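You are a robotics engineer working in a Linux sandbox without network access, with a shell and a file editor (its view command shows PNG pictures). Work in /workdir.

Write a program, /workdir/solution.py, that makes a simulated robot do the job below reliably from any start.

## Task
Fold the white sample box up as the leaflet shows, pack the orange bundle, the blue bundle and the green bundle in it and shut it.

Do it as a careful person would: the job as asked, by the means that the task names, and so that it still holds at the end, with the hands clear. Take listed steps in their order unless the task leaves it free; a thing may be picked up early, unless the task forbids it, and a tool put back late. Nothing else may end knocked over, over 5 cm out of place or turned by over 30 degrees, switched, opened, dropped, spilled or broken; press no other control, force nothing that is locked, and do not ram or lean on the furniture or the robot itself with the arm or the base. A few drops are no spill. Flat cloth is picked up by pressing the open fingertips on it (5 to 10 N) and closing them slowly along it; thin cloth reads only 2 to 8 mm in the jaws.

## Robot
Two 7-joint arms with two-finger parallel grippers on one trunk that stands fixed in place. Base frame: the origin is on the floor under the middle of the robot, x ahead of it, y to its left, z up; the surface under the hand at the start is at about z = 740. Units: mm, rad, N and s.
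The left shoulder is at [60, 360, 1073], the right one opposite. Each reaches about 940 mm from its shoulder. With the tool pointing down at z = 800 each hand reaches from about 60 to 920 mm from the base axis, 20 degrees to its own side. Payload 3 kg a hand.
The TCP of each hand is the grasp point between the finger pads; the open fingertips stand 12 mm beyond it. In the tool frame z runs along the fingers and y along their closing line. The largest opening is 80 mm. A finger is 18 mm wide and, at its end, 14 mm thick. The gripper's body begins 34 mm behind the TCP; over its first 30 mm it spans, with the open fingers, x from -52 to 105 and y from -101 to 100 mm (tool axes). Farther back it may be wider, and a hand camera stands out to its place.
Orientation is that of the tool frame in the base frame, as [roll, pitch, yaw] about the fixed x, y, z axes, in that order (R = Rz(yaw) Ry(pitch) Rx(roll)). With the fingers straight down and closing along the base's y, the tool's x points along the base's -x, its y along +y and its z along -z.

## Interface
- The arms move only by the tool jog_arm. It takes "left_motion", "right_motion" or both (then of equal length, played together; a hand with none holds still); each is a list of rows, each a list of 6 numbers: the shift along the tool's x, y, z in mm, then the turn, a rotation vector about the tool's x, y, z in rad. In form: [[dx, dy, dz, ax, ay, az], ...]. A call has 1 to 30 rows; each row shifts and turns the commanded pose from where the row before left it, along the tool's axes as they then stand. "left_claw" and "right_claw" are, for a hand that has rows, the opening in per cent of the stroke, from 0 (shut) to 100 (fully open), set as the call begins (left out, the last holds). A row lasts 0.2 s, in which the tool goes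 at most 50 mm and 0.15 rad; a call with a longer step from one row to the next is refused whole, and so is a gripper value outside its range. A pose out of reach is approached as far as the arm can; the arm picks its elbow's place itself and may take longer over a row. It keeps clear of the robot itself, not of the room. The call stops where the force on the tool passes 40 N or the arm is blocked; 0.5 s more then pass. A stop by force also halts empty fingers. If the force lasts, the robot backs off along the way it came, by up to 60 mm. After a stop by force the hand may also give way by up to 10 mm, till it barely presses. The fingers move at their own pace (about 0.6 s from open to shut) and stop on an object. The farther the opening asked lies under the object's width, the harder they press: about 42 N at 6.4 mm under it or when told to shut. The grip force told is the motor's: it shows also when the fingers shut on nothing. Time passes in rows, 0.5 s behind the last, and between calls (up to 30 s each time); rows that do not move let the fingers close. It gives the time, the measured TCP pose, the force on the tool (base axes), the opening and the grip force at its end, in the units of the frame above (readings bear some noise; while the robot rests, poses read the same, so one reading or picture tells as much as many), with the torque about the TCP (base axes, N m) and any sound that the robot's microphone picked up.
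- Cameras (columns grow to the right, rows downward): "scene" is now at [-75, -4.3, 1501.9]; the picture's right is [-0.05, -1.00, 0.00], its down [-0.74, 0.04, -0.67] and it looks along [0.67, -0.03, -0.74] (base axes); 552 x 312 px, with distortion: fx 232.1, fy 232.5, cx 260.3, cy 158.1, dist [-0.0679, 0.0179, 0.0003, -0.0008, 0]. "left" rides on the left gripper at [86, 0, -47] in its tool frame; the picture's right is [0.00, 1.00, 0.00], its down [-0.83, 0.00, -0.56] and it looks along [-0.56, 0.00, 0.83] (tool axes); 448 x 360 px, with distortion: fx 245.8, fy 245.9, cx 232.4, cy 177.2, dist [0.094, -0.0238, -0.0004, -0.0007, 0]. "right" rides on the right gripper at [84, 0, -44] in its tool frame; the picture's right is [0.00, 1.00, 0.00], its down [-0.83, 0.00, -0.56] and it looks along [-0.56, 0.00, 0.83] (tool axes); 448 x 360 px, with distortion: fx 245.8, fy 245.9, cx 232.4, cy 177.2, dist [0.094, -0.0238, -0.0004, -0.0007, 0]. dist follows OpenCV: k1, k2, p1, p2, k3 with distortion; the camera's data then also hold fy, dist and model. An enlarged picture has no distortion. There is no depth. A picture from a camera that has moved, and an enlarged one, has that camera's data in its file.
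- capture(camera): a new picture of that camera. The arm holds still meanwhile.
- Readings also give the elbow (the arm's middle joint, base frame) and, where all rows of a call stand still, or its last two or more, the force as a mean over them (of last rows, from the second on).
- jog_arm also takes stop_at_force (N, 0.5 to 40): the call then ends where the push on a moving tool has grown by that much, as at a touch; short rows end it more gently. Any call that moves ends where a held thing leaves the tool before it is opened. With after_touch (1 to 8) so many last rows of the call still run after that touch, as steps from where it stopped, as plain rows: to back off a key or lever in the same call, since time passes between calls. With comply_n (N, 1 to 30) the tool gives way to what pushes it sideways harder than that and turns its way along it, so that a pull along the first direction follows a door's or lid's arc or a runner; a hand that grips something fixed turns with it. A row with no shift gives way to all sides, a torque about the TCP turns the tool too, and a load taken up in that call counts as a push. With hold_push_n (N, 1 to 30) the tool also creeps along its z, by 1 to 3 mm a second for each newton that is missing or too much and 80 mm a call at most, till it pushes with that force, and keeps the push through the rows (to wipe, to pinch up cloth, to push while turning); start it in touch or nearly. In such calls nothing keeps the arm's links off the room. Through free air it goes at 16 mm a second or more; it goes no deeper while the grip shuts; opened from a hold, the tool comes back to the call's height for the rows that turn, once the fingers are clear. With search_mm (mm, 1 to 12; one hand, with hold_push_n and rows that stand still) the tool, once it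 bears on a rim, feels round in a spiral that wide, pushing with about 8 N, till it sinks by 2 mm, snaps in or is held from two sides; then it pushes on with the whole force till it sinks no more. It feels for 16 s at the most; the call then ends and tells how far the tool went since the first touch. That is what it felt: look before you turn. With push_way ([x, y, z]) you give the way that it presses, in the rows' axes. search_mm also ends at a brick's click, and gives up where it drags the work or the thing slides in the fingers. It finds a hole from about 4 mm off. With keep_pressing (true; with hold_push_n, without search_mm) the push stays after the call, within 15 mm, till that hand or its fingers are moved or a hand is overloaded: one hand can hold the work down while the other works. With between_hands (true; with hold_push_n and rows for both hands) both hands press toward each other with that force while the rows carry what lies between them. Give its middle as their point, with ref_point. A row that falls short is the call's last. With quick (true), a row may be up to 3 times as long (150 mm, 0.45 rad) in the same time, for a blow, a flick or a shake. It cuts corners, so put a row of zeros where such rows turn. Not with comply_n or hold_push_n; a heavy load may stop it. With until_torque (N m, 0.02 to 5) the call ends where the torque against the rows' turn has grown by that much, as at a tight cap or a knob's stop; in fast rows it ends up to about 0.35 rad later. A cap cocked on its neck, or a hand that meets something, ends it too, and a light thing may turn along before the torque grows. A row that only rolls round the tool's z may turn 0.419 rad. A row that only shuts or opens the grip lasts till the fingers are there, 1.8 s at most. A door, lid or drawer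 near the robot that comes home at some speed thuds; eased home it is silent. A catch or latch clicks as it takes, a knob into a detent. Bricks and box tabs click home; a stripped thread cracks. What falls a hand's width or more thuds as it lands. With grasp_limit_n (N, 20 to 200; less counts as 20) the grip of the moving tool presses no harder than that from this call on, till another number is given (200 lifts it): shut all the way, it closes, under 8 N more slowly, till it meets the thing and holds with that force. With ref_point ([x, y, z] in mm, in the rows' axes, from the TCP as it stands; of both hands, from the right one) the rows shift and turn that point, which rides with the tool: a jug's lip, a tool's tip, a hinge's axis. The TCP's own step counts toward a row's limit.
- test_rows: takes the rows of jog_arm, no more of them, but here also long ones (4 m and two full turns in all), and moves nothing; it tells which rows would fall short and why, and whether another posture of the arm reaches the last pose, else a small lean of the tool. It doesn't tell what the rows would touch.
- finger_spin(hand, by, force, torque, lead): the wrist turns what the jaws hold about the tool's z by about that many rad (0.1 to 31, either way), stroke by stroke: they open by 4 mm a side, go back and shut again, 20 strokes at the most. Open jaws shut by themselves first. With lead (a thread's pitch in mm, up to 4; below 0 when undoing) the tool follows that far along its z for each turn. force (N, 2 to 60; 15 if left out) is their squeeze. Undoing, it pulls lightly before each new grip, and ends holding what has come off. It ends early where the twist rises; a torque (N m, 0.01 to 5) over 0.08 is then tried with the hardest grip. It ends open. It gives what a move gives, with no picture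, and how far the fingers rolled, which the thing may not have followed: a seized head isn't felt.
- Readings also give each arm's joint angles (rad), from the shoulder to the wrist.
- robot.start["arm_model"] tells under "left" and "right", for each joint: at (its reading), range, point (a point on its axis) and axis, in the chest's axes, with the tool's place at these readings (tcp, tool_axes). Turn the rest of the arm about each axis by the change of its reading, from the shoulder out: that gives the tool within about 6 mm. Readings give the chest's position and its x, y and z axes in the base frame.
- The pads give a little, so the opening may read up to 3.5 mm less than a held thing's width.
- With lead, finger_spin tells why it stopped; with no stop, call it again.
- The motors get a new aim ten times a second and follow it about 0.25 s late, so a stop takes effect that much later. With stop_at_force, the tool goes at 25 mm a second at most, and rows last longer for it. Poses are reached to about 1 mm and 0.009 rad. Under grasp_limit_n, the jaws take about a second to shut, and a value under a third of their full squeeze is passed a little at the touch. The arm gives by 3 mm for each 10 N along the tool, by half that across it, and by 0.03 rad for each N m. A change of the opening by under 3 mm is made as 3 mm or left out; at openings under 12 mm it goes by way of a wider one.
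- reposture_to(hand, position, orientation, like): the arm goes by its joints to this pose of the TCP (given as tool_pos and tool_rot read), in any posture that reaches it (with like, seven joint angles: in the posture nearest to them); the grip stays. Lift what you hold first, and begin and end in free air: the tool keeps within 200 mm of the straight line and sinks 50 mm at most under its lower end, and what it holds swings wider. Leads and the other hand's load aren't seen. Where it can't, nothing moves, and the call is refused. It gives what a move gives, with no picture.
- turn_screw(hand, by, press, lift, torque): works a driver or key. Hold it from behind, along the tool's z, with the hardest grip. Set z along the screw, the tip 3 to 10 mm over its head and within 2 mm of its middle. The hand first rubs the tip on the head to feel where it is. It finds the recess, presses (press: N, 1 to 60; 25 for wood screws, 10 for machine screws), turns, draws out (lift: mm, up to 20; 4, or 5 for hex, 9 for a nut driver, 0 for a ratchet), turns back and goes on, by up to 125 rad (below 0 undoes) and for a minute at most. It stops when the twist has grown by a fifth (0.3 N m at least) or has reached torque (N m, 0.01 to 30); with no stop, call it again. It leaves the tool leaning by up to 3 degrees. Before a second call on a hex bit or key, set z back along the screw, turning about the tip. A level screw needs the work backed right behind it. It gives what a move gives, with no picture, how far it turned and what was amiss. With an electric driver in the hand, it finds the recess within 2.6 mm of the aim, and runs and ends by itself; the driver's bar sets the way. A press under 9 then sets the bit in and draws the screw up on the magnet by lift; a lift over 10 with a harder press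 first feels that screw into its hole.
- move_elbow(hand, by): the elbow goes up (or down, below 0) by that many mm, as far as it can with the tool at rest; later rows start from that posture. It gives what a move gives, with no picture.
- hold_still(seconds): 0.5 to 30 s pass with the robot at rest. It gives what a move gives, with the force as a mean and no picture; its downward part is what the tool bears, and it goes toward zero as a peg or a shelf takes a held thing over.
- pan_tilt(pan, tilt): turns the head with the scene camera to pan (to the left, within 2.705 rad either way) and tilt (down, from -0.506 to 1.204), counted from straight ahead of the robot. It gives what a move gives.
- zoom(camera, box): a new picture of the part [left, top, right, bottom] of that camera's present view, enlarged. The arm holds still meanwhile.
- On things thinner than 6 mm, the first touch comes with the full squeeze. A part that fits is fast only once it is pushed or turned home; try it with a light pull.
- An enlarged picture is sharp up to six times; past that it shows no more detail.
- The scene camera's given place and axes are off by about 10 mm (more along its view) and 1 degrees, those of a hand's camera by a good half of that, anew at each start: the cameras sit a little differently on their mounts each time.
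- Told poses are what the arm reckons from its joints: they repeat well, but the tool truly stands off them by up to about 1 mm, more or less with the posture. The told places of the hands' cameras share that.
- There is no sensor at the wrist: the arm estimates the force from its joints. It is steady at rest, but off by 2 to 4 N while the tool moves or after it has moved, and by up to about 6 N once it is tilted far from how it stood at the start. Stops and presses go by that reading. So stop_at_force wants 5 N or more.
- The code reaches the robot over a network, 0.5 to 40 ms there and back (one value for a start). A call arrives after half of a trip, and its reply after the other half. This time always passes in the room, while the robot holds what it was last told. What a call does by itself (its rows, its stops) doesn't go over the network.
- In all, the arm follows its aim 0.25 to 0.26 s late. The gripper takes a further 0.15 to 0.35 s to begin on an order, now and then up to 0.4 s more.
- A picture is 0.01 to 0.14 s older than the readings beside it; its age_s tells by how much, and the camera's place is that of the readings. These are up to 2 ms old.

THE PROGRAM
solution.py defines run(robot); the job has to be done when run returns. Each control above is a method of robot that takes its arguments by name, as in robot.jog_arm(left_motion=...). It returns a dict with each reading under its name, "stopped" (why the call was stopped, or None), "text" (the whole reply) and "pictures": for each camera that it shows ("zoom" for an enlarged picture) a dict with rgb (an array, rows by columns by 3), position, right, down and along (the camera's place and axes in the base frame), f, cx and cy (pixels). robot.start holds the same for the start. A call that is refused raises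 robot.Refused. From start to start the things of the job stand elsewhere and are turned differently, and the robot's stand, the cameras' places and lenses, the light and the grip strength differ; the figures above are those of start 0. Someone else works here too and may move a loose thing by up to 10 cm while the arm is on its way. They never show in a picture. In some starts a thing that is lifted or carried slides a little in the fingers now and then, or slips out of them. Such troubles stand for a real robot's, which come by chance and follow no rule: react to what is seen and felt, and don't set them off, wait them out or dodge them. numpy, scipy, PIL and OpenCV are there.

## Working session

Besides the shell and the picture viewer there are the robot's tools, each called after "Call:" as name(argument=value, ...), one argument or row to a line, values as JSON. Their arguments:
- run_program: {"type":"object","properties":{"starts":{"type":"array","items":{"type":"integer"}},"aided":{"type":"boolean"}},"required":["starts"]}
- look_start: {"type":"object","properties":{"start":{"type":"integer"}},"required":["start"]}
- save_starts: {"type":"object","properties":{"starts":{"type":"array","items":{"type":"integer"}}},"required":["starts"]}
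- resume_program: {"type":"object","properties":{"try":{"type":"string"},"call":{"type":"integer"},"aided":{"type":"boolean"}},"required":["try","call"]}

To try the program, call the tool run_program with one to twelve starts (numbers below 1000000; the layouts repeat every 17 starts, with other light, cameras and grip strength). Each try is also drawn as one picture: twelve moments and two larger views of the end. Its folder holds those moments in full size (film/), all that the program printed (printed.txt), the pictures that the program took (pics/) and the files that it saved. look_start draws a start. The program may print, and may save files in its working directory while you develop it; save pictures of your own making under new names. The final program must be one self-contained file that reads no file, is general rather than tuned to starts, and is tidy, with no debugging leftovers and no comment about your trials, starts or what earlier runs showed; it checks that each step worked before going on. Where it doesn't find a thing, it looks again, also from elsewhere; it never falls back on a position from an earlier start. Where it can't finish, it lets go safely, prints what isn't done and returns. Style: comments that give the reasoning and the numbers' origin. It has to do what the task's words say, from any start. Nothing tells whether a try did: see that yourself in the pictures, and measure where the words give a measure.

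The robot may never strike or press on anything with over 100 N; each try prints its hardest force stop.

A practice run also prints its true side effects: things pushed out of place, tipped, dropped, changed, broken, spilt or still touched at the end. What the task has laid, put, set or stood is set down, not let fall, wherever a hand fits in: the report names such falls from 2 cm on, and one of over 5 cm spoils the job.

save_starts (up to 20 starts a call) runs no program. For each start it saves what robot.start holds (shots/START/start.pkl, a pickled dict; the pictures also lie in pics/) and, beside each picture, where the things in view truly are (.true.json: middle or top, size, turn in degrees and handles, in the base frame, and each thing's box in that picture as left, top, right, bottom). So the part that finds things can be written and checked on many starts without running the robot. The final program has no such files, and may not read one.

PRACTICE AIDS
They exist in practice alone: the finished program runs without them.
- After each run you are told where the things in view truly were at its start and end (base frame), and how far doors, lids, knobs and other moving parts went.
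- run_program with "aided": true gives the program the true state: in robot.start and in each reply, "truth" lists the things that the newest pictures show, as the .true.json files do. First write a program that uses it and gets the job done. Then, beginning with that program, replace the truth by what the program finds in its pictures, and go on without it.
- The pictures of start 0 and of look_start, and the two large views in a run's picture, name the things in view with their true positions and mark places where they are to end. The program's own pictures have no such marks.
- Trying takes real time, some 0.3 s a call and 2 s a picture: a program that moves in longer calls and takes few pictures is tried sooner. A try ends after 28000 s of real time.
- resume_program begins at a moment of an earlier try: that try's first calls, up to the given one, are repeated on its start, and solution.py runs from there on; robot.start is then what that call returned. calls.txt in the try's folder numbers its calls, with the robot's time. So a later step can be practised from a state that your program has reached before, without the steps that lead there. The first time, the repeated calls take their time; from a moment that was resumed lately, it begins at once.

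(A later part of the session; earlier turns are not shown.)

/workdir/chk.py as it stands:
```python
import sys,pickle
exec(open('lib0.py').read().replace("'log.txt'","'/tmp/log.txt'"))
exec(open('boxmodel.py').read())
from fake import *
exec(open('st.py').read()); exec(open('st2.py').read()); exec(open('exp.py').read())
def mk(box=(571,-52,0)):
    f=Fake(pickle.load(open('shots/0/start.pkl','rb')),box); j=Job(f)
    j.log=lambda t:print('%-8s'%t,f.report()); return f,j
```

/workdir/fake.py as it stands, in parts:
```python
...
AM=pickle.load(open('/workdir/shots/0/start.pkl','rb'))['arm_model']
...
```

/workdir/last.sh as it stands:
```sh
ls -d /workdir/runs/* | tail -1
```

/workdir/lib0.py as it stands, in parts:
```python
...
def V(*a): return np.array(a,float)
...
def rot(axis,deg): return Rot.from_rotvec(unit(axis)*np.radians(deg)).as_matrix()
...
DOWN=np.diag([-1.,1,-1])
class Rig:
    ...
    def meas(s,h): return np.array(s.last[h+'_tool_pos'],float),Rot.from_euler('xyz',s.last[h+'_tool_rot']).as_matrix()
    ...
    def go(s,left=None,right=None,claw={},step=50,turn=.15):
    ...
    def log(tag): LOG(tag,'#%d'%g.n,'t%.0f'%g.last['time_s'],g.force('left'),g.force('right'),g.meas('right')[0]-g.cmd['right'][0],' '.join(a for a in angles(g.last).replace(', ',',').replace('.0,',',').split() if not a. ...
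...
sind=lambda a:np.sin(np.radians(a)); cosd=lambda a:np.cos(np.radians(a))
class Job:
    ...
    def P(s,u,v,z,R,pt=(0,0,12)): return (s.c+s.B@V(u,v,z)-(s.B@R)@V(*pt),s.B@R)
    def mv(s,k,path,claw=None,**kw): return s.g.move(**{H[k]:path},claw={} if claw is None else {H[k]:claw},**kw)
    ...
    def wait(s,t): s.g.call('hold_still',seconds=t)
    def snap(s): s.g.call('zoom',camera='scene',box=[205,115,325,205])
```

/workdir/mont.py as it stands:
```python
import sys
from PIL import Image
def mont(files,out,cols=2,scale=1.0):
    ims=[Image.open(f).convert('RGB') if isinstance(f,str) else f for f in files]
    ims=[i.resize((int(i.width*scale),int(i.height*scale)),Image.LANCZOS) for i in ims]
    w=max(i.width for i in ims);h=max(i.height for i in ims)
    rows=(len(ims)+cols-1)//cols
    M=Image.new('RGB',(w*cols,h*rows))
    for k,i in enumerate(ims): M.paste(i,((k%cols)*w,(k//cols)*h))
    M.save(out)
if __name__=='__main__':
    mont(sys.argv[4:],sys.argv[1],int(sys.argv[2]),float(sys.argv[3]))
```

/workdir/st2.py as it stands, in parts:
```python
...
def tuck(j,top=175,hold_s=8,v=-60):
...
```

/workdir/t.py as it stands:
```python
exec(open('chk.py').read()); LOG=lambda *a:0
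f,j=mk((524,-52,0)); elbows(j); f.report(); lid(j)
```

View /workdir/v/a.png

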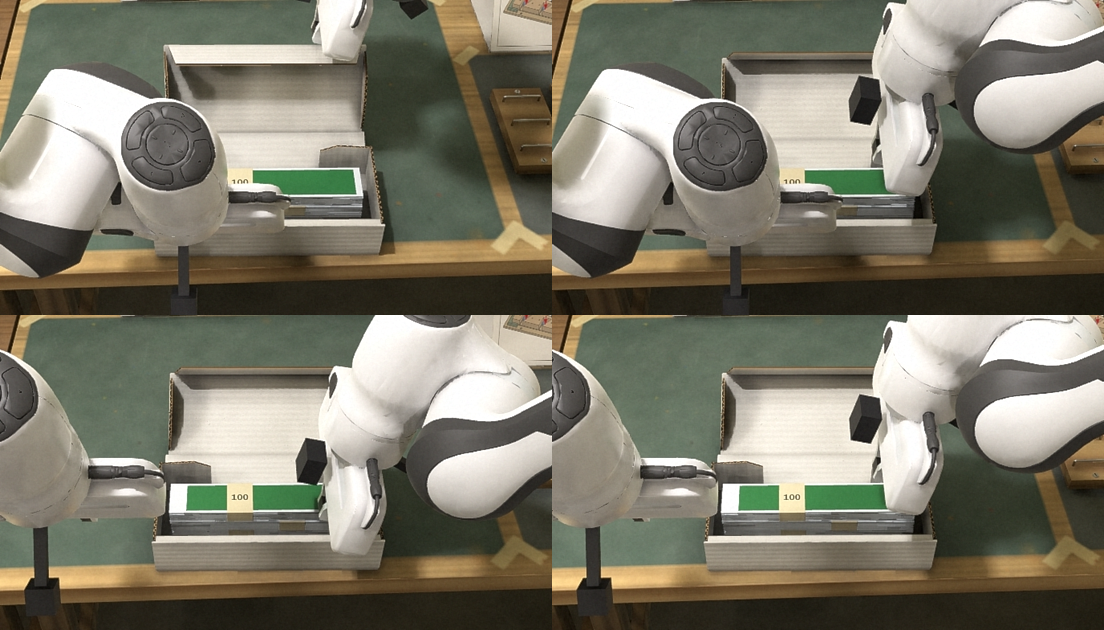

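```bash
cd /workdir
cat > exp.py <<'EOF'
def lid(j,v=-70,T=102.7,bmax=70):
    g=j.g; P=j.P
    Rh=rot(Y,-25)@DOWN
    d=lambda a:V(cosd(a),sind(a))
    def grip(b,r=15,ex=0):
        p=V(61.4,1.5)+166.1*d(b)+r*d(b+T)
        return P(p[0],v,p[1],rot(Y,-(b+T-90+ex))@RU[-1])
    g.go(left=P(-57,85,120,Rh),right=grip(0,90),claw={'left':40,'right':30})
    g.go(left=P(-57,85,72,Rh),right=grip(0))
    j.mv(1,[P(-57,85,59.3+e,Rh) for e in(5,1,-3)])
    j.mv(1,g.cmd['left'],hold=3,hold_push_n=20,keep_pressing=True,push_way=list(Rh.T@V(0,0,-1))); j.log('press')
    j.mv(-1,grip(0),claw=0,hold=4); j.log('pinch')
    for b0 in range(0,bmax,14): j.mv(-1,[grip(b0+e) for e in(3.5,7,10.5,14)]); j.log('b%d'%(b0+14))
    j.snap(); j.wait(6)
    j.mv(-1,[grip(b) for b in np.linspace(bmax,.595*bmax,6)[1:]]); j.log('rest')
    b=.595*bmax
    j.mv(-1,grip(b),claw=30,hold=3); g.go(right=grip(b,70)); j.log('off')
    R,pt=rot(X,15)@RU[-1],(6,13.5,12)
    def corner(b,L,du=0,dz=-12):
        p=V(61.4,1.5)+53.1*d(b)+113*d(b+L); return P(p[0]+1.5+du,v,p[1]+dz,R,pt)
    g.go(right=[corner(b,0,0,70),corner(b,0,20,50)],claw={'right':0}); g.go(right=corner(b,0,20))
    for bb,L in((b,0),(50,3),(58,6),(66,9),(74,12),(82,14),(90,15)): j.mv(-1,corner(bb,L),step=12); j.log('c%d'%bb)
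    j.snap()
    def at(b,r=95): return P(61.4-r*sind(b)+1.5*cosd(b),v,54.6+r*cosd(b)+1.5*sind(b),R,pt)
    for b in(25,35,45,55,60,65,70,74): j.mv(-1,at(b),step=8); j.log('l%d'%b)
    j.snap()
    g.cmd['left']=g.meas('left'); j.mv(1,(g.cmd['left'][0]+j.B@V(-25,0,30),None),hold=1); g.cmd['left']=g.meas('left'); g.go(left=P(-100,200,150,Rh))
    for b in(80,85,88,90,92): j.mv(-1,at(b),step=5); j.log('l%d'%b)
    j.snap(); j.wait(8); j.log('held')
    for b in(85,75,60): j.mv(-1,at(b),step=8); j.log('l%d'%b)
    j.snap()
def run(robot):
    j=Job(robot); g=j.g; P=j.P
    lid(j)
EOF
python3 t.py; cat lib0.py st.py st2.py exp.py > solution.py; python3 -c "
from fake import AM
print(AM['left']['range'])"
```

```text
press    arms 123 nub/bulge | short 0 0 | low 39 rbody | q4min 1.50 | lim 0.07 l7 | xmax 836 | box 0 -
pinch    arms 133 body/bulge | short 0 0 | low 39 rbody | q4min 1.50 | lim 0.07 l7 | xmax 836 | box 0 -
b14      arms 127 nub/bulge | short 0 0 | low 43 rbody | q4min 1.56 | lim 0.07 l7 | xmax 830 | box 0 -
b28      arms 104 body/nub | short 0 0 | low 57 rbody | q4min 1.74 | lim 0.07 l7 | xmax 797 | box 0 -
b42      arms  66 nub/l6 | short 0 0 | low 63 lcam | q4min 1.89 | lim 0.07 l7 | xmax 752 | box 0 -
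b56      arms  22 nub/l6 | short 0 0 | low 63 lcam | q4min 2.07 | lim 0.07 l7 | xmax 699 | box 0 -
b70      arms  -1 nub/l6 | short 0 0 | low 63 lcam | q4min 2.26 | lim 0.07 l7 | xmax 658 | box 0 -
rest     arms   5 nub/l6 | short 0 0 | low 63 lcam | q4min 2.02 | lim 0.07 l7 | xmax 715 | box 0 -
off      arms  53 body/nub | short 0 0 | low 63 lcam | q4min 2.02 | lim 0.07 l7 | xmax 715 | box 0 -
c41      arms  71 nub/nub | short 0 0 | low 63 lcam | q4min 1.48 | lim 0.07 l7 | xmax 853 | box 0 -
c50      arms 168 body/body | short 0 0 | low 63 lcam | q4min 1.62 | lim 0.07 l7 | xmax 825 | box 0 -
c58      arms 153 body/body | short 0 0 | low 63 lcam | q4min 1.72 | lim 0.07 l7 | xmax 802 | box 0 -
c66      arms 134 nub/body | short 0 0 | low 63 lcam | q4min 1.83 | lim 0.07 l7 | xmax 777 | box 0 -
c74      arms 112 nub/body | short 0 0 | low 63 lcam | q4min 1.94 | lim 0.07 l7 | xmax 750 | box 0 -
c82      arms  91 nub/body | short 0 0 | low 63 lcam | q4min 2.04 | lim 0.07 l7 | xmax 722 | box 0 -
c90      arms  73 nub/body | short 0 0 | low 63 lcam | q4min 2.14 | lim 0.07 l7 | xmax 696 | box 0 -
l25      arms  63 nub/body | short 0 0 | low 63 lcam | q4min 2.21 | lim 0.07 l7 | xmax 674 | box 0 -
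l35      arms  53 nub/body | short 0 0 | low 63 lcam | q4min 2.24 | lim 0.07 l7 | xmax 663 | box 0 -
l45      arms  46 nub/body | short 0 0 | low 63 lcam | q4min 2.29 | lim 0.07 l7 | xmax 649 | box 0 -
l55      arms  42 nub/body | short 0 0 | low 63 lcam | q4min 2.32 | lim 0.07 l7 | xmax 637 | box 0 -
l60      arms  41 nub/body | short 0 0 | low 63 lcam | q4min 2.33 | lim 0.07 l7 | xmax 628 | box 0 -
l65      arms  42 nub/body | short 0 0 | low 63 lcam | q4min 2.33 | lim 0.07 l7 | xmax 623 | box 0 -
l70      arms  41 body/body | short 0 0 | low 63 lcam | q4min 2.33 | lim 0.07 l7 | xmax 620 | box 0 -
l74      arms  41 body/body | short 0 0 | low 63 lcam | q4min 2.33 | lim 0.07 l7 | xmax 616 | box 0 -
l80      arms  41 body/body | short 0 0 | low 78 lcam | q4min 2.37 | lim 0.08 l7 | xmax 616 | box 0 -
l85      arms 164 body/black | short 0 0 | low 92 rcam | q4min 2.37 | lim 0.23 l4 | xmax 613 | box 0 -
l88      arms 166 body/black | short 0 0 | low 87 rcam | q4min 2.36 | lim 0.23 l4 | xmax 612 | box 0 -
l90      arms 166 body/black | short 0 0 | low 84 rcam | q4min 2.36 | lim 0.23 l4 | xmax 612 | box 0 -
l92      arms 167 body/black | short 0 0 | low 81 rcam | q4min 2.36 | lim 0.23 l4 | xmax 612 | box 0 -
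held     arms 1000000000  | short 0 0 | low 1000000000  | q4min 9.00 | lim 9.00  | xmax 0 | box 0 -
l85      arms 165 body/black | short 0 0 | low 86 rcam | q4min 2.36 | lim 0.23 l4 | xmax 612 | box 0 -
l75      arms 163 body/black | short 0 0 | low 98 rcam | q4min 2.37 | lim 0.23 l4 | xmax 615 | box 0 -
l60      arms 163 body/black | short 0 0 | low 114 rcam | q4min 2.35 | lim 0.23 l4 | xmax 625 | box 0 -
[[-2.86234, 2.86234], [-1.72788, 1.72788], [-2.86234, 2.86234], [0.10472, 3.03687], [-2.86234, 2.86234], [-0.57596, 3.12414], [-3.64774, 2.07694]]
```

```bash
cd /workdir && sed -i 's/def lid(j,v=-70,/def lid(j,v=-88,/; s/P(-57,85,/P(-57,98,/g; s/claw={.left.:40,.right.:30}/claw={"left":15,"right":30}/' exp.py && sed -i "s/j.snap(); j.wait(6)/j.snap(); j.wait(6); LOG(g.last['left_joint angles'],g.last['right_joint angles'])/" exp.py && python3 t.py | head -12; cat lib0.py st.py st2.py exp.py > solution.py; sed -n 190,200p runs/034_start0/calls.txt
```

```text
press    arms 140 nub/bulge | short 0 0 | low 39 rbody | q4min 1.53 | lim 0.07 l7 | xmax 836 | box 0 -
pinch    arms 150 body/bulge | short 0 0 | low 39 rbody | q4min 1.53 | lim 0.07 l7 | xmax 836 | box 0 -
b14      arms 147 nub/bulge | short 0 0 | low 43 rbody | q4min 1.58 | lim 0.07 l7 | xmax 830 | box 0 -
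b28      arms 121 body/nub | short 0 0 | low 57 rbody | q4min 1.76 | lim 0.07 l7 | xmax 797 | box 0 -
b42      arms  85 nub/l6 | short 0 0 | low 63 lcam | q4min 1.91 | lim 0.07 l7 | xmax 752 | box 0 -
b56      arms  48 nub/l6 | short 0 0 | low 63 lcam | q4min 2.09 | lim 0.07 l7 | xmax 699 | box 0 -
b70      arms  30 nub/l6 | short 0 0 | low 63 lcam | q4min 2.29 | lim 0.07 l7 | xmax 658 | box 0 -
rest     arms  34 nub/l6 | short 0 0 | low 63 lcam | q4min 2.04 | lim 0.07 l7 | xmax 715 | box 0 -
off      arms  77 body/nub | short 0 0 | low 63 lcam | q4min 2.04 | lim 0.07 l7 | xmax 715 | box 0 -
c41      arms  92 nub/nub | short 0 0 | low 63 lcam | q4min 1.50 | lim 0.07 l7 | xmax 853 | box 0 -
c50      arms 182 body/body | short 0 0 | low 63 lcam | q4min 1.64 | lim 0.07 l7 | xmax 825 | box 0 -
c58      arms 168 body/body | short 0 0 | low 63 lcam | q4min 1.75 | lim 0.07 l7 | xmax 802 | box 0 -
190 381.9 s jog_arm
191 383.8 s jog_arm
192 384.8 s jog_arm
193 386.5 s jog_arm
194 387.4 s jog_arm
195 387.5 s capture
196 390.3 s jog_arm
197 391.3 s jog_arm
198 392.4 s jog_arm
199 393.7 s jog_arm
200 395.5 s jog_arm
```

Call:
resume_program(
  try="034_start0",
  call=195,
  aided=true,
)

```text
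start 0: the program ran to its end; ended at 452 s after 47 calls; force stops 0; side effects: none; picture: runs/035_start0/film.png
truly, at the start (base frame, mm): white sample box middle [571.0, -52.0, 741.0], turned -90.0 degrees; orange bundle middle [721.0, 168.0, 748.0], turned 3.0 degrees; white sample box inside top [573.0, -52.0, 743.0], turned -90.0 degrees; blue bundle middle [612.0, -315.0, 748.0], turned 14.0 degrees; green bundle middle [671.0, 251.0, 748.0], turned 5.0 degrees; black thumb nut middle [650.0, 358.0, 747.0], turned -90.0 degrees; white sample box right front ear middle [484.0, -205.0, 741.0], turned to -0.0 degrees (shut 90.0, open 0.0); black thumb nut middle [720.0, 358.0, 747.0], turned -90.0 degrees; white sample box right side middle [571.0, -205.0, 741.0], turned to 0.0 degrees (shut 90.0, open 0.0); clamp bar middle [720.0, 415.0, 744.0], turned 0.0 degrees; scrap tray middle [540.0, 460.0, 752.0], turned -90.0 degrees; black thumb nut middle [790.0, 358.0, 747.0], turned -90.0 degrees; wire staple middle [600.0, -405.0, 757.0], turned -90.0 degrees; white sample box right back ear middle [659.0, -205.0, 741.0], turned to 0.0 degrees (shut 90.0, open 0.0); white sample box front wall middle [483.0, -52.0, 741.0], turned to -0.0 degrees (shut 90.0, open 0.0); wire staple middle [645.0, -405.0, 757.0], turned -90.0 degrees
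truly, at the end (base frame, mm): white sample box middle [525.0, -53.0, 741.0], turned -91.0 degrees; orange bundle middle [529.0, -54.0, 751.0], turned -92.0 degrees; white sample box inside top [526.0, -53.0, 743.0], turned -91.0 degrees; blue bundle middle [528.0, -53.0, 767.0], turned 88.0 degrees; green bundle middle [530.0, -52.0, 783.0], turned -91.0 degrees; white sample box right side middle [522.0, -180.0, 768.0], turned to 90.2 degrees (shut 90.0, open 0.0); white sample box right back ear middle [583.0, -151.0, 768.0], turned to 86.3 degrees (shut 90.0, open 0.0); white sample box wall top middle [466.0, -52.0, 795.0], turned to 83.3 degrees (shut 90.0, open 0.0); white sample box inner wall middle [470.0, -52.0, 769.0], turned to 95.9 degrees (shut 90.0, open 0.0); white sample box front wall middle [463.0, -52.0, 768.0], turned to 89.5 degrees (shut 90.0, open 0.0); white sample box back wall middle [610.0, -55.0, 754.0], turned to 28.6 degrees (shut 90.0, open 0.0); white sample box right lid wing middle [674.0, -176.0, 812.0], turned to 95.3 degrees (shut 90.0, open 0.0); white sample box left side middle [527.0, 73.0, 768.0], turned to 90.4 degrees (shut 90.0, open 0.0); white sample box lid middle [682.0, -56.0, 794.0], turned to 0.3 degrees (shut 90.0, open 0.0); white sample box left back ear middle [586.0, 43.0, 768.0], turned to 86.4 degrees (shut 90.0, open 0.0); white sample box lid flap middle [717.0, -56.0, 838.0], turned to 103.1 degrees (shut 90.0, open 0.0)
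truly, parts that move: white sample box right front ear turns from 90 (shut) to 0 (open) degrees: -0 at the start, -0 to -0 on the way, -0 at the end; white sample box right side turns from 90 (shut) to 0 (open) degrees: 0 at the start, 0 to 90.3 on the way, 90.2 at the end; white sample box right back ear turns from 90 (shut) to 0 (open) degrees: 0 at the start, 0 to 88.2 on the way, 86.3 at the end; white sample box front wall turns from 90 (shut) to 0 (open) degrees: -0 at the start, -0 to 89.8 on the way, 89.5 at the end; white sample box left side turns from 90 (shut) to 0 (open) degrees: 90.6 at the start, 90.4 to 90.6 on the way, 90.4 at the end; white sample box left back ear turns from 90 (shut) to 0 (open) degrees: 86 at the start, 86 to 88.3 on the way, 86.4 at the end; white sample box left lid wing turns from 90 (shut) to 0 (open) degrees: 96.3 at the start, 96.3 to 96.3 on the way, 96.3 at the end; white sample box right lid wing turns from 90 (shut) to 0 (open) degrees: 95.3 at the start, 95.3 to 95.3 on the way, 95.3 at the end
```

```bash
cd /workdir && D=$(./last.sh) && cat $D/log.txt | sed 's/FW=[^ ]* IW=[^ ]* //; s/WT=[^ ]* //'; tail -3 $D/calls.txt; python3 mont.py v/a.png 2 1 $(ls $D/pics/*zoom.png | tail -5)
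```

```text
press #4 t395 [-1.5  4.7 21.3] [1.1 2.1 0.4] [-0.3 -1.  -1.1] LB=86.0 LS=90.6 LW=96.3 RB=85.5 RS=90.3 RW=95.3 TK=102.6 box=([524,-53,741.0],-91,0)
pinch #5 t397 [-1.4  4.3 19. ] [3.4 1.7 0.5] [ 0.  -1.4 -0.6] LB=86.0 LS=90.6 LW=96.3 RB=85.5 RS=90.3 RW=95.3 TK=102.9 box=([524,-53,741.0],-91,0)
b14 #6 t398 [-1.2  4.2 18.6] [3.7 0.7 0.2] [ 0.5 -1.1 -1.4] BW=8.9 LB=86.0 LID=7.1 LS=90.6 LW=96.3 RB=85.5 RS=90.3 RW=95.3 TK=100.9 box=([524,-53,742.0],-91,0)
b28 #7 t400 [-1.6  4.2 19.5] [4.6 1.1 1.8] [ 0.2 -1.1 -0.6] BW=19.5 LB=86.0 LID=12.2 LS=90.5 LW=96.3 RB=85.5 RS=90.3 RW=95.3 TK=98.8 box=([524,-53,742.0],-91,0)
b42 #8 t401 [-1.6  5.  21.3] [ 4.8 -0.6  0.3] [ 0.7 -0.9 -0.5] BW=33.3 LB=86.3 LID=12.4 LS=90.4 LW=96.3 RB=85.9 RS=90.2 RW=95.3 TK=98.7 box=([524,-53,742.0],-91,0)
b56 #9 t402 [-1.8  4.8 19.7] [ 4.  -1.4  3.4] [ 0.9 -1.  -1. ] BW=47.6 LB=87.4 LID=12.2 LS=90.4 LW=96.3 RB=87.2 RS=90.2 RW=95.3 TK=98.8 box=([524,-53,741.0],-91,0)
b70 #10 t404 [-1.5  4.9 21.4] [6.3 0.1 3.9] [ 0.6 -0.7 -0.2] BW=62.3 LB=88.3 LID=11.5 LS=90.4 LW=96.3 RB=88.1 RS=90.2 RW=95.3 TK=98.5 box=([524,-53,741.0],-91,0)
[-0.14, 0.52, 0.745, 2.356, -1.655, 0.527, 2.002] [-0.403, 0.567, 0.867, 2.423, -2.709, 1.309, 1.047]
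rest #13 t412 [-2.   4.4 19.4] [4.2 0.  5.9] [ 1.2 -0.3 -0.2] BW=39.3 LB=86.9 LID=3.6 LS=90.4 LW=96.3 RB=86.5 RS=90.2 RW=95.3 TK=101.9 box=([524,-53,741.0],-91,0)
off #15 t415 [-1.5  4.8 21. ] [1.6 2.2 2.9] [ 0.8 -0.6 -0.7] BW=28.4 LB=86.4 LID=0.3 LS=90.4 LW=96.3 RB=86.3 RS=90.2 RW=95.3 TK=101.8 box=([524,-53,741.0],-91,0)
c41 #18 t419 [-1.9  4.4 21.1] [2.1 3.9 0.7] [ 0.4 -0.3  0.4] BW=30.5 LB=86.4 LID=0.5 LS=90.4 LW=96.3 RB=86.3 RS=90.2 RW=95.3 TK=116.0 box=([524,-53,741.0],-91,0)
c50 #19 t420 [-1.5  3.7 18.1] [0.  1.9 0.6] [-0.  -0.1 -0.9] BW=28.6 LB=86.4 LID=0.3 LS=90.4 LW=96.3 RB=86.3 RS=90.2 RW=95.3 TK=104.2 box=([524,-53,741.0],-91,0)
c58 #20 t421 [-1.8  4.7 19.2] [ 0.3  1.5 -0.7] [ 0.   0.5 -0.3] BW=28.6 LB=86.4 LID=0.3 LS=90.4 LW=96.3 RB=86.3 RS=90.2 RW=95.3 TK=103.1 box=([524,-53,741.0],-91,0)
c66 #21 t422 [-2.2  4.2 20.5] [-0.6  0.9 -1.1] [ 0.2  0.3 -1. ] BW=28.6 LB=86.4 LID=0.3 LS=90.4 LW=96.3 RB=86.3 RS=90.2 RW=95.3 TK=103.1 box=([524,-53,741.0],-91,0)
c74 #22 t423 [-1.5  3.7 20.7] [ 0.2  1.8 -0.7] [ 0.1 -0.4 -1. ] BW=28.6 LB=86.4 LID=0.3 LS=90.4 LW=96.3 RB=86.3 RS=90.2 RW=95.3 TK=103.1 box=([525,-53,741.0],-91,0)
c82 #23 t424 [-1.9  3.8 18.9] [0.  1.4 0.3] [ 0.5  0.4 -0.8] BW=28.6 LB=86.4 LID=0.3 LS=90.4 LW=96.3 RB=86.3 RS=90.2 RW=95.3 TK=103.1 box=([525,-53,741.0],-91,0)
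c90 #24 t426 [-1.8  3.9 18.5] [-0.1  1.8  0.5] [-0.2  0.9 -0.7] BW=28.6 LB=86.4 LID=0.3 LS=90.4 LW=96.3 RB=86.3 RS=90.2 RW=95.3 TK=103.1 box=([525,-53,741.0],-91,0)
l25 #26 t426 [-1.6  3.6 18.3] [-0.4  2.5  0.4] [ 0.8  0.6 -0.4] BW=28.6 LB=86.4 LID=0.3 LS=90.4 LW=96.3 RB=86.3 RS=90.2 RW=95.3 TK=103.1 box=([525,-53,741.0],-91,0)
l35 #27 t428 [-1.7  4.  21. ] [0.3 2.  0.3] [ 0.9 -0.2  0.3] BW=28.6 LB=86.4 LID=0.3 LS=90.4 LW=96.3 RB=86.3 RS=90.2 RW=95.3 TK=103.1 box=([525,-53,741.0],-91,0)
l45 #28 t429 [-1.7  3.7 21.1] [0.1 1.9 0.4] [ 0.4  0.5 -0.7] BW=28.6 LB=86.4 LID=0.3 LS=90.4 LW=96.3 RB=86.3 RS=90.2 RW=95.3 TK=103.1 box=([525,-53,741.0],-91,0)
l55 #29 t430 [-2.   3.7 19.1] [0.2 1.2 0.4] [ 0.7  0.2 -0.3] BW=28.6 LB=86.4 LID=0.3 LS=90.4 LW=96.3 RB=86.3 RS=90.2 RW=95.3 TK=103.1 box=([525,-53,741.0],-91,0)
l60 #30 t431 [-2.   3.8 21.6] [-0.4  1.9  0.4] [ 0.2  0.4 -0.3] BW=28.6 LB=86.4 LID=0.3 LS=90.4 LW=96.3 RB=86.3 RS=90.2 RW=95.3 TK=103.1 box=([525,-53,741.0],-91,0)
l65 #31 t432 [-1.9  3.5 18.9] [1.3 1.8 0.5] [-0.   0.7 -0.1] BW=28.6 LB=86.4 LID=0.3 LS=90.4 LW=96.3 RB=86.3 RS=90.2 RW=95.3 TK=103.1 box=([525,-53,741.0],-91,0)
l70 #32 t433 [-1.9  3.6 18.7] [0.9 2.6 0.1] [ 0.5 -0.2  0.3] BW=28.6 LB=86.4 LID=0.3 LS=90.4 LW=96.3 RB=86.3 RS=90.2 RW=95.3 TK=103.1 box=([525,-53,741.0],-91,0)
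l74 #33 t434 [-1.8  3.2 18.6] [0.6 2.  0.7] [0.5 0.2 0.1] BW=28.6 LB=86.4 LID=0.3 LS=90.4 LW=96.3 RB=86.3 RS=90.2 RW=95.3 TK=103.1 box=([525,-53,741.0],-91,0)
l80 #37 t437 [-1.4  0.6  0. ] [-0.3  1.4  1.7] [ 1.2  0.3 -0.4] BW=28.6 LB=86.4 LID=0.3 LS=90.4 LW=96.3 RB=86.3 RS=90.2 RW=95.3 TK=103.1 box=([525,-53,741.0],-91,0)
l85 #38 t438 [-1.3  0.6  0. ] [-0.5  1.8  1.8] [ 0.9 -0.  -0.9] BW=28.6 LB=86.4 LID=0.3 LS=90.4 LW=96.3 RB=86.3 RS=90.2 RW=95.3 TK=103.1 box=([525,-53,741.0],-91,0)
l88 #39 t438 [-1.6  0.7  0.1] [-1.   1.7  1.7] [ 0.1  0.3 -0.3] BW=28.6 LB=86.4 LID=0.3 LS=90.4 LW=96.3 RB=86.3 RS=90.2 RW=95.3 TK=103.1 box=([525,-53,741.0],-91,0)
l90 #40 t439 [-1.6  0.7  0.3] [-1.4  1.2  1.1] [ 0.9 -0.2 -0.4] BW=28.6 LB=86.4 LID=0.3 LS=90.4 LW=96.3 RB=86.3 RS=90.2 RW=95.3 TK=103.1 box=([525,-53,741.0],-91,0)
l92 #41 t440 [-1.6  0.7  0.3] [-1.4  0.9  1.3] [ 0.9  0.  -0.1] BW=28.6 LB=86.4 LID=0.3 LS=90.4 LW=96.3 RB=86.3 RS=90.2 RW=95.3 TK=103.1 box=([525,-53,741.0],-91,0)
held #43 t448 [-1.6  0.6  0.4] [-1.3  0.9  1.3] [ 0.8  0.1 -0. ] BW=28.6 LB=86.4 LID=0.3 LS=90.4 RB=86.3 RS=90.2 RW=95.3 TK=103.1 box=([525,-53,741.0],-91,0)
l85 #44 t449 [-1.6  0.6  0.3] [-1.3  2.1  0.2] [ 0.3  0.1 -0.3] BW=28.6 LB=86.4 LID=0.3 LS=90.4 RB=86.3 RS=90.2 RW=95.3 TK=103.1 box=([525,-53,741.0],-91,0)
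l75 #45 t450 [-1.6  0.6  0.3] [ 0.5  1.7 -0.1] [ 0.2  0.  -0.6] BW=28.6 LB=86.4 LID=0.3 LS=90.4 RB=86.3 RS=90.2 RW=95.3 TK=103.1 box=([525,-53,741.0],-91,0)
l60 #46 t452 [-1.7  0.6  0.3] [0.8 0.8 0.3] [ 0.6  0.2 -0.5] BW=28.6 LB=86.4 LID=0.3 LS=90.4 RB=86.3 RS=90.2 RW=95.3 TK=103.1 box=([525,-53,741.0],-91,0)
240 450.5 s jog_arm
241 451.9 s jog_arm
242 451.9 s zoom
```

View /workdir/v/a.png

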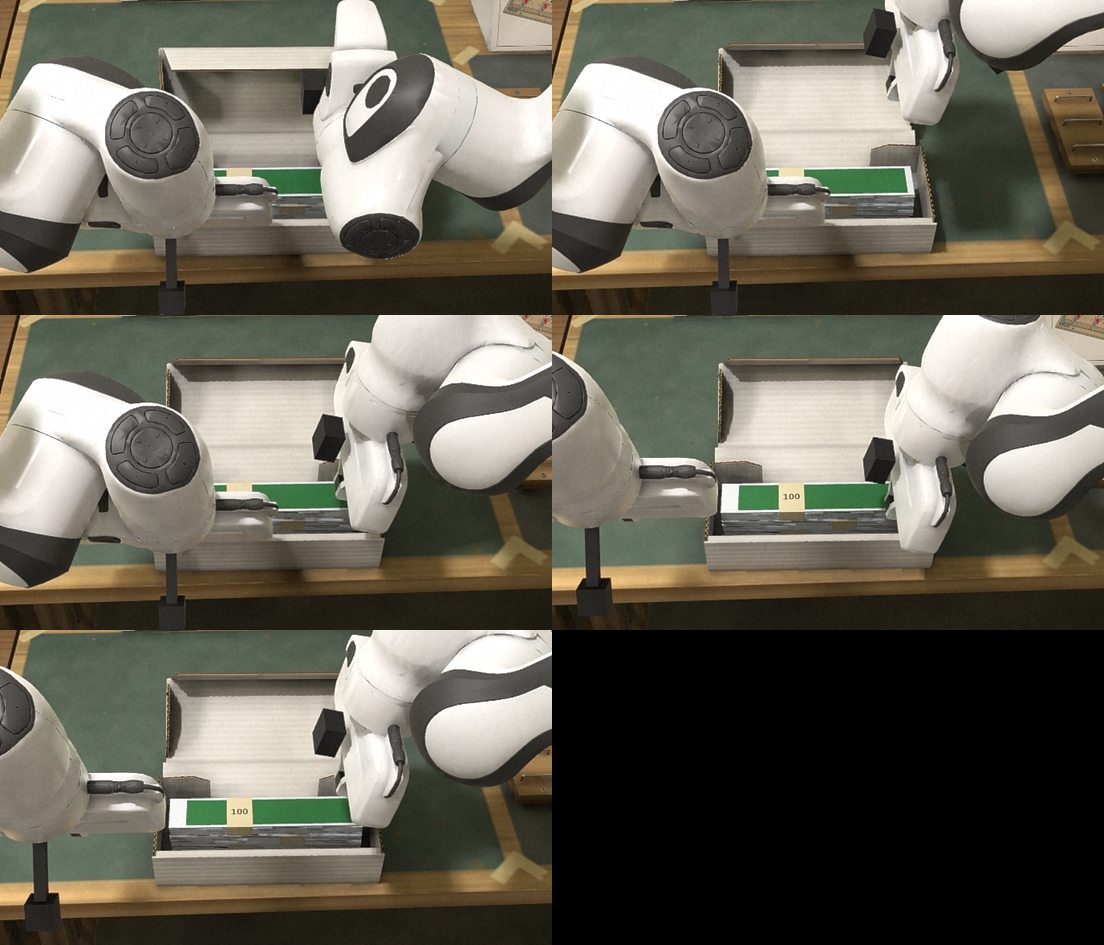

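```bash
cd /workdir
cat > exp.py <<'EOF'
def lid1(j,v=-88,T=102.7,bmax=70):
    g=j.g; P=j.P
    Rh=rot(Y,-25)@DOWN
    d=lambda a:V(cosd(a),sind(a))
    def grip(b,r=15,ex=0):
        p=V(61.4,1.5)+166.1*d(b)+r*d(b+T)
        return P(p[0],v,p[1],rot(Y,-(b+T-90+ex))@RU[-1])
    g.go(left=P(-57,98,120,Rh),right=grip(0,90),claw={'left':15,'right':30})
    g.go(left=P(-57,98,72,Rh),right=grip(0))
    j.mv(1,[P(-57,98,59.3+e,Rh) for e in(5,1,-3)])
    j.mv(1,g.cmd['left'],hold=3,hold_push_n=20,keep_pressing=True,push_way=list(Rh.T@V(0,0,-1))); j.log('press')
    j.mv(-1,grip(0),claw=0,hold=4); j.log('pinch')
    j.mv(-1,[grip(b) for b in np.arange(3.5,bmax+1,3.5)]); j.log('top')
    j.wait(6)
    b=32
    j.mv(-1,[grip(b) for b in np.linspace(bmax,b,7)[1:]]); j.log('rest')
    j.mv(-1,grip(b),claw=30,hold=3); g.go(right=grip(b,70)); j.log('off')
def lid2(j):
    g=j.g; P=j.P
    Rh=rot(Y,-25)@DOWN
    d=lambda a:V(cosd(a),sind(a))
    R=lambda l:rot(X,l)@RU[-1]
    def sc(b,v=-108,r=130):
        p=V(61.4,1.5)+r*d(b)+15*d(b-90); return P(p[0],v,p[1],R(55))
    g.go(right=[P(150,-175,170,R(40)),P(190,-150,60,R(55)),sc(17,-150)],claw={'right':0})
    j.mv(-1,sc(17),step=15); j.log('under')
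    for b in(32,47,62,77,92): j.mv(-1,[sc(b-10),sc(b-5),sc(b)],step=15); j.log('b%d'%b)
    j.snap()
    def at(L,l=15,v=-88,r=95): return P(61.4-r*sind(L)+1.5*cosd(L),v,54.6+r*cosd(L)+1.5*sind(L),R(l),(9*sind(l)/max(sind(l),.3),13.5,12))
    j.mv(-1,[at(12,55,-108,90),at(16,35,-100,92),at(20)],step=10); j.log('l20')
    for b in(35,45,55,60,65,70,74): j.mv(-1,at(b),step=8); j.log('l%d'%b)
    j.snap()
    g.cmd['left']=g.meas('left'); j.mv(1,(g.cmd['left'][0]+j.B@V(-25,0,30),None),hold=1); g.cmd['left']=g.meas('left'); g.go(left=P(-100,200,150,Rh))
    for b in(80,85,88,90,92): j.mv(-1,at(b),step=5); j.log('l%d'%b)
    j.snap(); j.wait(8); j.log('held')
    for b in(85,75,60): j.mv(-1,at(b),step=8); j.log('l%d'%b)
    j.snap()
def run(robot):
    j=Job(robot); g=j.g; P=j.P
    lid2(j)
EOF
sed -i 's/lid(j)/lid1(j); lid2(j)/' t.py; python3 t.py; cat lib0.py st.py st2.py exp.py > solution.py; sed -n 206,212p runs/035_start0/calls.txt
```

```text
press    arms 140 nub/bulge | short 0 0 | low 39 rbody | q4min 1.53 | lim 0.07 l7 | xmax 836 | box 0 -
pinch    arms 150 body/bulge | short 0 0 | low 39 rbody | q4min 1.53 | lim 0.07 l7 | xmax 836 | box 0 -
top      arms  30 nub/l6 | short 0 0 | low 43 rbody | q4min 1.58 | lim 0.07 l7 | xmax 830 | box 0 -
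rest     arms  35 nub/l6 | short 0 0 | low 63 lcam | q4min 1.91 | lim 0.07 l7 | xmax 751 | box 0 -
off      arms  97 body/nub | short 0 0 | low 63 lcam | q4min 1.91 | lim 0.07 l7 | xmax 751 | box 0 -
under    arms 121 nub/nub | short 0 0 | low -30 rcam | q4min 1.65 | lim 0.07 l7 | xmax 822 | box 0 -
b32      arms 211 body/body | short 0 0 | low -18 rcam | q4min 1.68 | lim 0.07 l7 | xmax 820 | box 0 -
b47      arms 197 body/body | short 0 0 | low 13 rcam | q4min 1.77 | lim 0.07 l7 | xmax 806 | box 0 -
b62      arms 183 body/body | short 0 0 | low 40 rcam | q4min 1.89 | lim 0.07 l7 | xmax 785 | box 0 -
b77      arms 169 body/body | short 0 0 | low 61 rcam | q4min 2.01 | lim 0.07 l7 | xmax 758 | box 0 -
b92      arms 155 body/body | short 0 0 | low 63 lcam | q4min 2.14 | lim 0.07 l7 | xmax 726 | box 0 -
l20      arms  92 nub/body | short 0 0 | low 63 lcam | q4min 2.23 | lim 0.07 l7 | xmax 699 | box 0 -
l35      arms  79 nub/body | short 0 0 | low 63 lcam | q4min 2.24 | lim 0.07 l7 | xmax 670 | box 0 -
l45      arms  73 nub/body | short 0 0 | low 63 lcam | q4min 2.31 | lim 0.07 l7 | xmax 649 | box 0 -
l55      arms  70 nub/body | short 0 0 | low 63 lcam | q4min 2.35 | lim 0.07 l7 | xmax 637 | box 0 -
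l60      arms  70 nub/body | short 0 0 | low 63 lcam | q4min 2.36 | lim 0.07 l7 | xmax 628 | box 0 -
l65      arms  70 nub/body | short 0 0 | low 63 lcam | q4min 2.36 | lim 0.07 l7 | xmax 623 | box 0 -
l70      arms  70 body/body | short 0 0 | low 63 lcam | q4min 2.36 | lim 0.07 l7 | xmax 620 | box 0 -
l74      arms  70 body/body | short 0 0 | low 63 lcam | q4min 2.36 | lim 0.07 l7 | xmax 616 | box 0 -
l80      arms  70 body/body | short 0 0 | low 78 lcam | q4min 2.39 | lim 0.07 l7 | xmax 616 | box 0 -
l85      arms 178 body/black | short 0 0 | low 93 rcam | q4min 2.39 | lim 0.23 l4 | xmax 613 | box 0 -
l88      arms 179 body/black | short 0 0 | low 88 rcam | q4min 2.39 | lim 0.23 l4 | xmax 612 | box 0 -
l90      arms 180 body/black | short 0 0 | low 84 rcam | q4min 2.38 | lim 0.23 l4 | xmax 612 | box 0 -
l92      arms 181 body/black | short 0 0 | low 81 rcam | q4min 2.38 | lim 0.23 l4 | xmax 612 | box 0 -
held     arms 1000000000  | short 0 0 | low 1000000000  | q4min 9.00 | lim 9.00  | xmax 0 | box 0 -
l85      arms 178 body/black | short 0 0 | low 87 rcam | q4min 2.39 | lim 0.23 l4 | xmax 612 | box 0 -
l75      arms 176 body/black | short 0 0 | low 98 rcam | q4min 2.39 | lim 0.23 l4 | xmax 615 | box 0 -
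l60      arms 176 body/black | short 0 0 | low 115 rcam | q4min 2.38 | lim 0.23 l4 | xmax 625 | box 0 -
206 403.8 s zoom
207 410.4 s hold_still
208 411.9 s jog_arm
209 413.6 s jog_arm
210 414.6 s jog_arm
211 416.7 s jog_arm
212 417.6 s jog_arm
```

Call:
resume_program(
  try="035_start0",
  call=210,
  aided=true,
)

```text
start 0: the program ran to its end; ended at 453 s after 30 calls; force stops 2, the hardest at 96 N; side effects: sample box lid is still touched; picture: runs/036_start0/film.png
truly, at the start (base frame, mm): white sample box middle [571.0, -52.0, 741.0], turned -90.0 degrees; orange bundle middle [721.0, 168.0, 748.0], turned 3.0 degrees; white sample box inside top [573.0, -52.0, 743.0], turned -90.0 degrees; blue bundle middle [612.0, -315.0, 748.0], turned 14.0 degrees; green bundle middle [671.0, 251.0, 748.0], turned 5.0 degrees; black thumb nut middle [650.0, 358.0, 747.0], turned -90.0 degrees; white sample box right front ear middle [484.0, -205.0, 741.0], turned to -0.0 degrees (shut 90.0, open 0.0); black thumb nut middle [720.0, 358.0, 747.0], turned -90.0 degrees; white sample box right side middle [571.0, -205.0, 741.0], turned to 0.0 degrees (shut 90.0, open 0.0); clamp bar middle [720.0, 415.0, 744.0], turned 0.0 degrees; scrap tray middle [540.0, 460.0, 752.0], turned -90.0 degrees; black thumb nut middle [790.0, 358.0, 747.0], turned -90.0 degrees; wire staple middle [600.0, -405.0, 757.0], turned -90.0 degrees; white sample box right back ear middle [659.0, -205.0, 741.0], turned to 0.0 degrees (shut 90.0, open 0.0); white sample box front wall middle [483.0, -52.0, 741.0], turned to -0.0 degrees (shut 90.0, open 0.0); wire staple middle [645.0, -405.0, 757.0], turned -90.0 degrees
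truly, at the end (base frame, mm): white sample box middle [516.0, -56.0, 741.0], turned -96.0 degrees; orange bundle middle [520.0, -57.0, 751.0], turned -96.0 degrees; white sample box inside top [517.0, -56.0, 743.0], turned -96.0 degrees; blue bundle middle [518.0, -56.0, 767.0], turned 84.0 degrees; green bundle middle [520.0, -55.0, 783.0], turned -96.0 degrees; white sample box right lid wing middle [511.0, -176.0, 810.0], turned to 95.2 degrees (shut 90.0, open 0.0); white sample box lid middle [535.0, -58.0, 825.0], turned to 63.8 degrees (shut 90.0, open 0.0); white sample box lid flap middle [481.0, -52.0, 834.0], turned to 102.3 degrees (shut 90.0, open 0.0); white sample box right side middle [503.0, -182.0, 768.0], turned to 90.2 degrees (shut 90.0, open 0.0); white sample box right back ear middle [564.0, -158.0, 768.0], turned to 89.3 degrees (shut 90.0, open 0.0); white sample box wall top middle [457.0, -50.0, 795.0], turned to 83.3 degrees (shut 90.0, open 0.0); white sample box back wall middle [580.0, -62.0, 768.0], turned to 83.5 degrees (shut 90.0, open 0.0); white sample box inner wall middle [461.0, -50.0, 769.0], turned to 95.9 degrees (shut 90.0, open 0.0); white sample box front wall middle [454.0, -50.0, 768.0], turned to 89.5 degrees (shut 90.0, open 0.0); white sample box left lid wing middle [534.0, 63.0, 810.0], turned to 96.2 degrees (shut 90.0, open 0.0); white sample box left side middle [528.0, 70.0, 768.0], turned to 90.4 degrees (shut 90.0, open 0.0)
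truly, parts that move: white sample box right front ear turns from 90 (shut) to 0 (open) degrees: -0 at the start, -0 to -0 on the way, -0 at the end; white sample box right side turns from 90 (shut) to 0 (open) degrees: 0 at the start, 0 to 90.3 on the way, 90.2 at the end; white sample box right back ear turns from 90 (shut) to 0 (open) degrees: 0 at the start, 0 to 90 on the way, 89.3 at the end; white sample box front wall turns from 90 (shut) to 0 (open) degrees: -0 at the start, -0 to 89.8 on the way, 89.5 at the end; white sample box wall top turns from 90 (shut) to 0 (open) degrees: 83.2 at the start, 83.2 to 83.3 on the way, 83.3 at the end; white sample box inner wall turns from 90 (shut) to 0 (open) degrees: 95.9 at the start, 95.9 to 95.9 on the way, 95.9 at the end; white sample box left side turns from 90 (shut) to 0 (open) degrees: 90.6 at the start, 90.4 to 90.6 on the way, 90.4 at the end; white sample box left back ear turns from 90 (shut) to 0 (open) degrees: 86 at the start, 86 to 90 on the way, 89.6 at the end
```

```bash
cd /workdir
D=$(./last.sh) && cat $D/log.txt | sed 's/FW=[^ ]* IW=[^ ]* //; s/WT=[^ ]* //'; tail -3 $D/calls.txt; python3 mont.py v/a.png 2 1 $(ls $D/pics/*zoom.png | tail -4)
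```

```text
STOP stopped in row 12 (right hand): the force on the tool passed its limit at 96 N (the readings are from after th
STOP stopped in row 4 (right hand): the force on the tool passed its limit at 40 N (the readings are from after the
under #2 t419 [0.8 0.7 1.4] [ 1.2  5.3 -0.6] [0. 0. 0.] BW=28.4 LB=86.4 LID=0.3 LS=90.4 LW=96.3 RB=86.3 RS=90.2 RW=95.3 TK=101.8 box=([525,-54,741.0],-91,0)
b32 #3 t420 [0.9 0.8 2. ] [-0.3  4.3 -2.8] [-0.9  0.4 -0.4] BW=38.0 LB=86.7 LID=0.7 LS=90.4 LW=96.3 RB=86.4 RS=90.2 RW=95.3 TK=101.8 box=([526,-52,741.0],-90,0)
b47 #4 t422 [0.8 0.6 1.8] [-0.2  6.2 -4.4] [-0.4 -1.   0.4] BW=51.0 LB=87.6 LID=3.1 LS=90.4 LW=96.3 RB=87.4 RS=90.2 RW=95.3 TK=101.8 box=([527,-51,742.0],-90,0)
b62 #5 t423 [-0.2  0.8  2.6] [ 1.2  5.6 -3. ] [-0.5 -1.7 -0.3] BW=61.4 LB=88.2 LID=5.1 LS=90.4 LW=96.3 RB=88.1 RS=90.2 RW=95.3 TK=101.8 box=([528,-51,744.0],-90,2)
b77 #6 t424 [-0.9  1.5  4. ] [ 3.2  4.3 -3.7] [-0.8 -2.3 -0.1] LB=88.7 LID=6.1 LS=90.4 LW=96.3 RB=88.6 RS=90.2 RW=95.2 TK=101.8 box=([527,-52,746.0],-91,5)
b92 #7 t425 [-0.1  2.2  5.5] [ 2.6  4.1 -2.8] [-1.5 -1.9  0.2] LB=89.4 LID=6.6 LS=90.4 LW=96.3 RB=89.4 RS=90.2 RW=95.2 TK=101.8 box=([524,-52,746.0],-92,4)
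l20 #9 t427 [-0.1  1.1  5.5] [ 0.6 -0.6  0.4] [-1.  -2.7  1. ] LB=90.0 LID=11.6 LS=90.4 LW=96.3 RB=90.0 RS=90.2 RW=95.2 TK=101.8 box=([516,-55,741.0],-95,0)
l35 #10 t429 [-0.2  1.3  5.3] [1.8 3.7 1.7] [-1.4 -1.4  1.4] LB=90.0 LID=27.0 LS=90.4 LW=96.2 RB=90.0 RS=90.2 RW=95.2 TK=101.8 box=([516,-55,741.0],-95,0)
l45 #11 t430 [-0.1  1.4  5.2] [1.7 1.7 2.1] [-0.5 -2.   2. ] LB=90.0 LID=37.0 LS=90.4 LW=96.2 RB=90.0 RS=90.2 RW=95.2 TK=101.8 box=([516,-55,741.0],-95,0)
l55 #12 t431 [-0.1  1.2  5.3] [0.4 2.8 2.6] [-0.9 -1.3  1.7] LB=90.0 LID=48.4 LS=90.4 LW=96.2 RB=90.0 RS=90.2 RW=95.2 TK=101.8 box=([516,-55,741.0],-95,0)
l60 #13 t432 [-0.1  1.3  5.3] [1.4 2.6 2.6] [-0.9 -2.1  1.9] LB=90.0 LID=54.0 LS=90.4 LW=96.2 RB=90.0 RS=90.2 RW=95.2 TK=101.8 box=([516,-55,741.0],-95,0)
l65 #14 t433 [0.2 1.1 5. ] [2.9 3.5 6.9] [-0.6 -1.8  3.1] LB=90.0 LID=58.0 LS=90.4 LW=96.2 RB=90.0 RS=90.2 RW=95.2 TK=101.2 box=([516,-55,741.0],-95,0)
l70 #15 t434 [-1.4  1.3  3.9] [ 4.5  1.8 17.3] [ 1.3 -1.8  7.4] LB=89.6 LID=59.8 LS=90.4 LW=96.2 RB=89.6 RS=90.2 RW=95.2 TK=100.6 box=([516,-55,741.0],-95,0)
l74 #16 t435 [-1.9  1.2  3.3] [ 6.1  0.6 25.8] [ 2.6 -1.7  9.7] LB=89.5 LID=63.6 LS=90.4 LW=96.2 RB=89.5 RS=90.2 RW=95.2 TK=102.9 box=([516,-55,741.0],-95,0)
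l80 #20 t438 [-1.6  1.   0.8] [-0.1  2.4  3. ] [-1.  -1.2  1.5] BW=90.0 LID=77.6 LS=90.4 LW=96.2 RB=89.6 RS=90.2 RW=95.2 TK=102.5 box=([516,-56,741.0],-96,0)
l85 #21 t439 [-1.7  1.   0.8] [-0.4  3.1  1.7] [-1.3 -1.3  1. ] BW=90.0 LID=83.9 LS=90.4 LW=96.2 RB=89.6 RS=90.2 RW=95.2 TK=102.4 box=([516,-56,741.0],-96,0)
l88 #22 t440 [-1.7  1.   0.8] [-1.7  1.2  2.3] [-0.9 -1.4  0.9] BW=89.7 LID=87.6 LS=90.4 LW=96.2 RB=89.6 RS=90.2 RW=95.2 TK=102.4 box=([516,-56,741.0],-96,0)
l90 #23 t440 [-1.7  1.   0.8] [-0.9  1.8  2.2] [-0.9 -1.5  0.8] BW=89.7 LID=90.2 LS=90.4 LW=96.2 RB=89.6 RS=90.2 RW=95.2 TK=102.3 box=([516,-56,741.0],-96,0)
l92 #24 t441 [-1.5  1.   0.8] [-1.2  1.7  5.5] [-1.1 -1.3  2.2] BW=89.7 LID=91.8 LS=90.4 LW=96.2 RB=89.6 RS=90.2 RW=95.2 TK=102.3 box=([516,-56,741.0],-96,0)
held #26 t450 [-1.7  1.   0.8] [-0.6  1.5  5. ] [-1.  -1.3  2.1] BW=89.6 LID=91.9 LS=90.4 LW=96.2 RB=89.6 RS=90.2 RW=95.2 TK=102.3 box=([516,-56,741.0],-96,0)
l85 #27 t451 [-1.6  0.9  0.7] [1.  2.4 0. ] [-1.1 -1.5  0.4] BW=89.6 LID=84.8 LS=90.4 LW=96.2 RB=89.6 RS=90.2 RW=95.2 TK=102.3 box=([516,-56,741.0],-96,0)
l75 #28 t452 [-1.9  0.4  0.7] [2.4 2.  0.9] [-1.4 -1.3  0.9] BW=86.2 LID=77.1 LS=90.4 LW=96.2 RB=89.4 RS=90.2 RW=95.2 TK=102.3 box=([516,-56,741.0],-96,0)
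l60 #29 t453 [-1.9  0.5  0.6] [0.2 0.7 0.9] [-0.7 -2.2  0.9] BW=83.5 LID=63.8 LS=90.4 LW=96.2 RB=89.3 RS=90.2 RW=95.2 TK=102.3 box=([516,-56,741.0],-96,0)
238 451.8 s jog_arm
239 453.1 s jog_arm
240 453.1 s zoom
```

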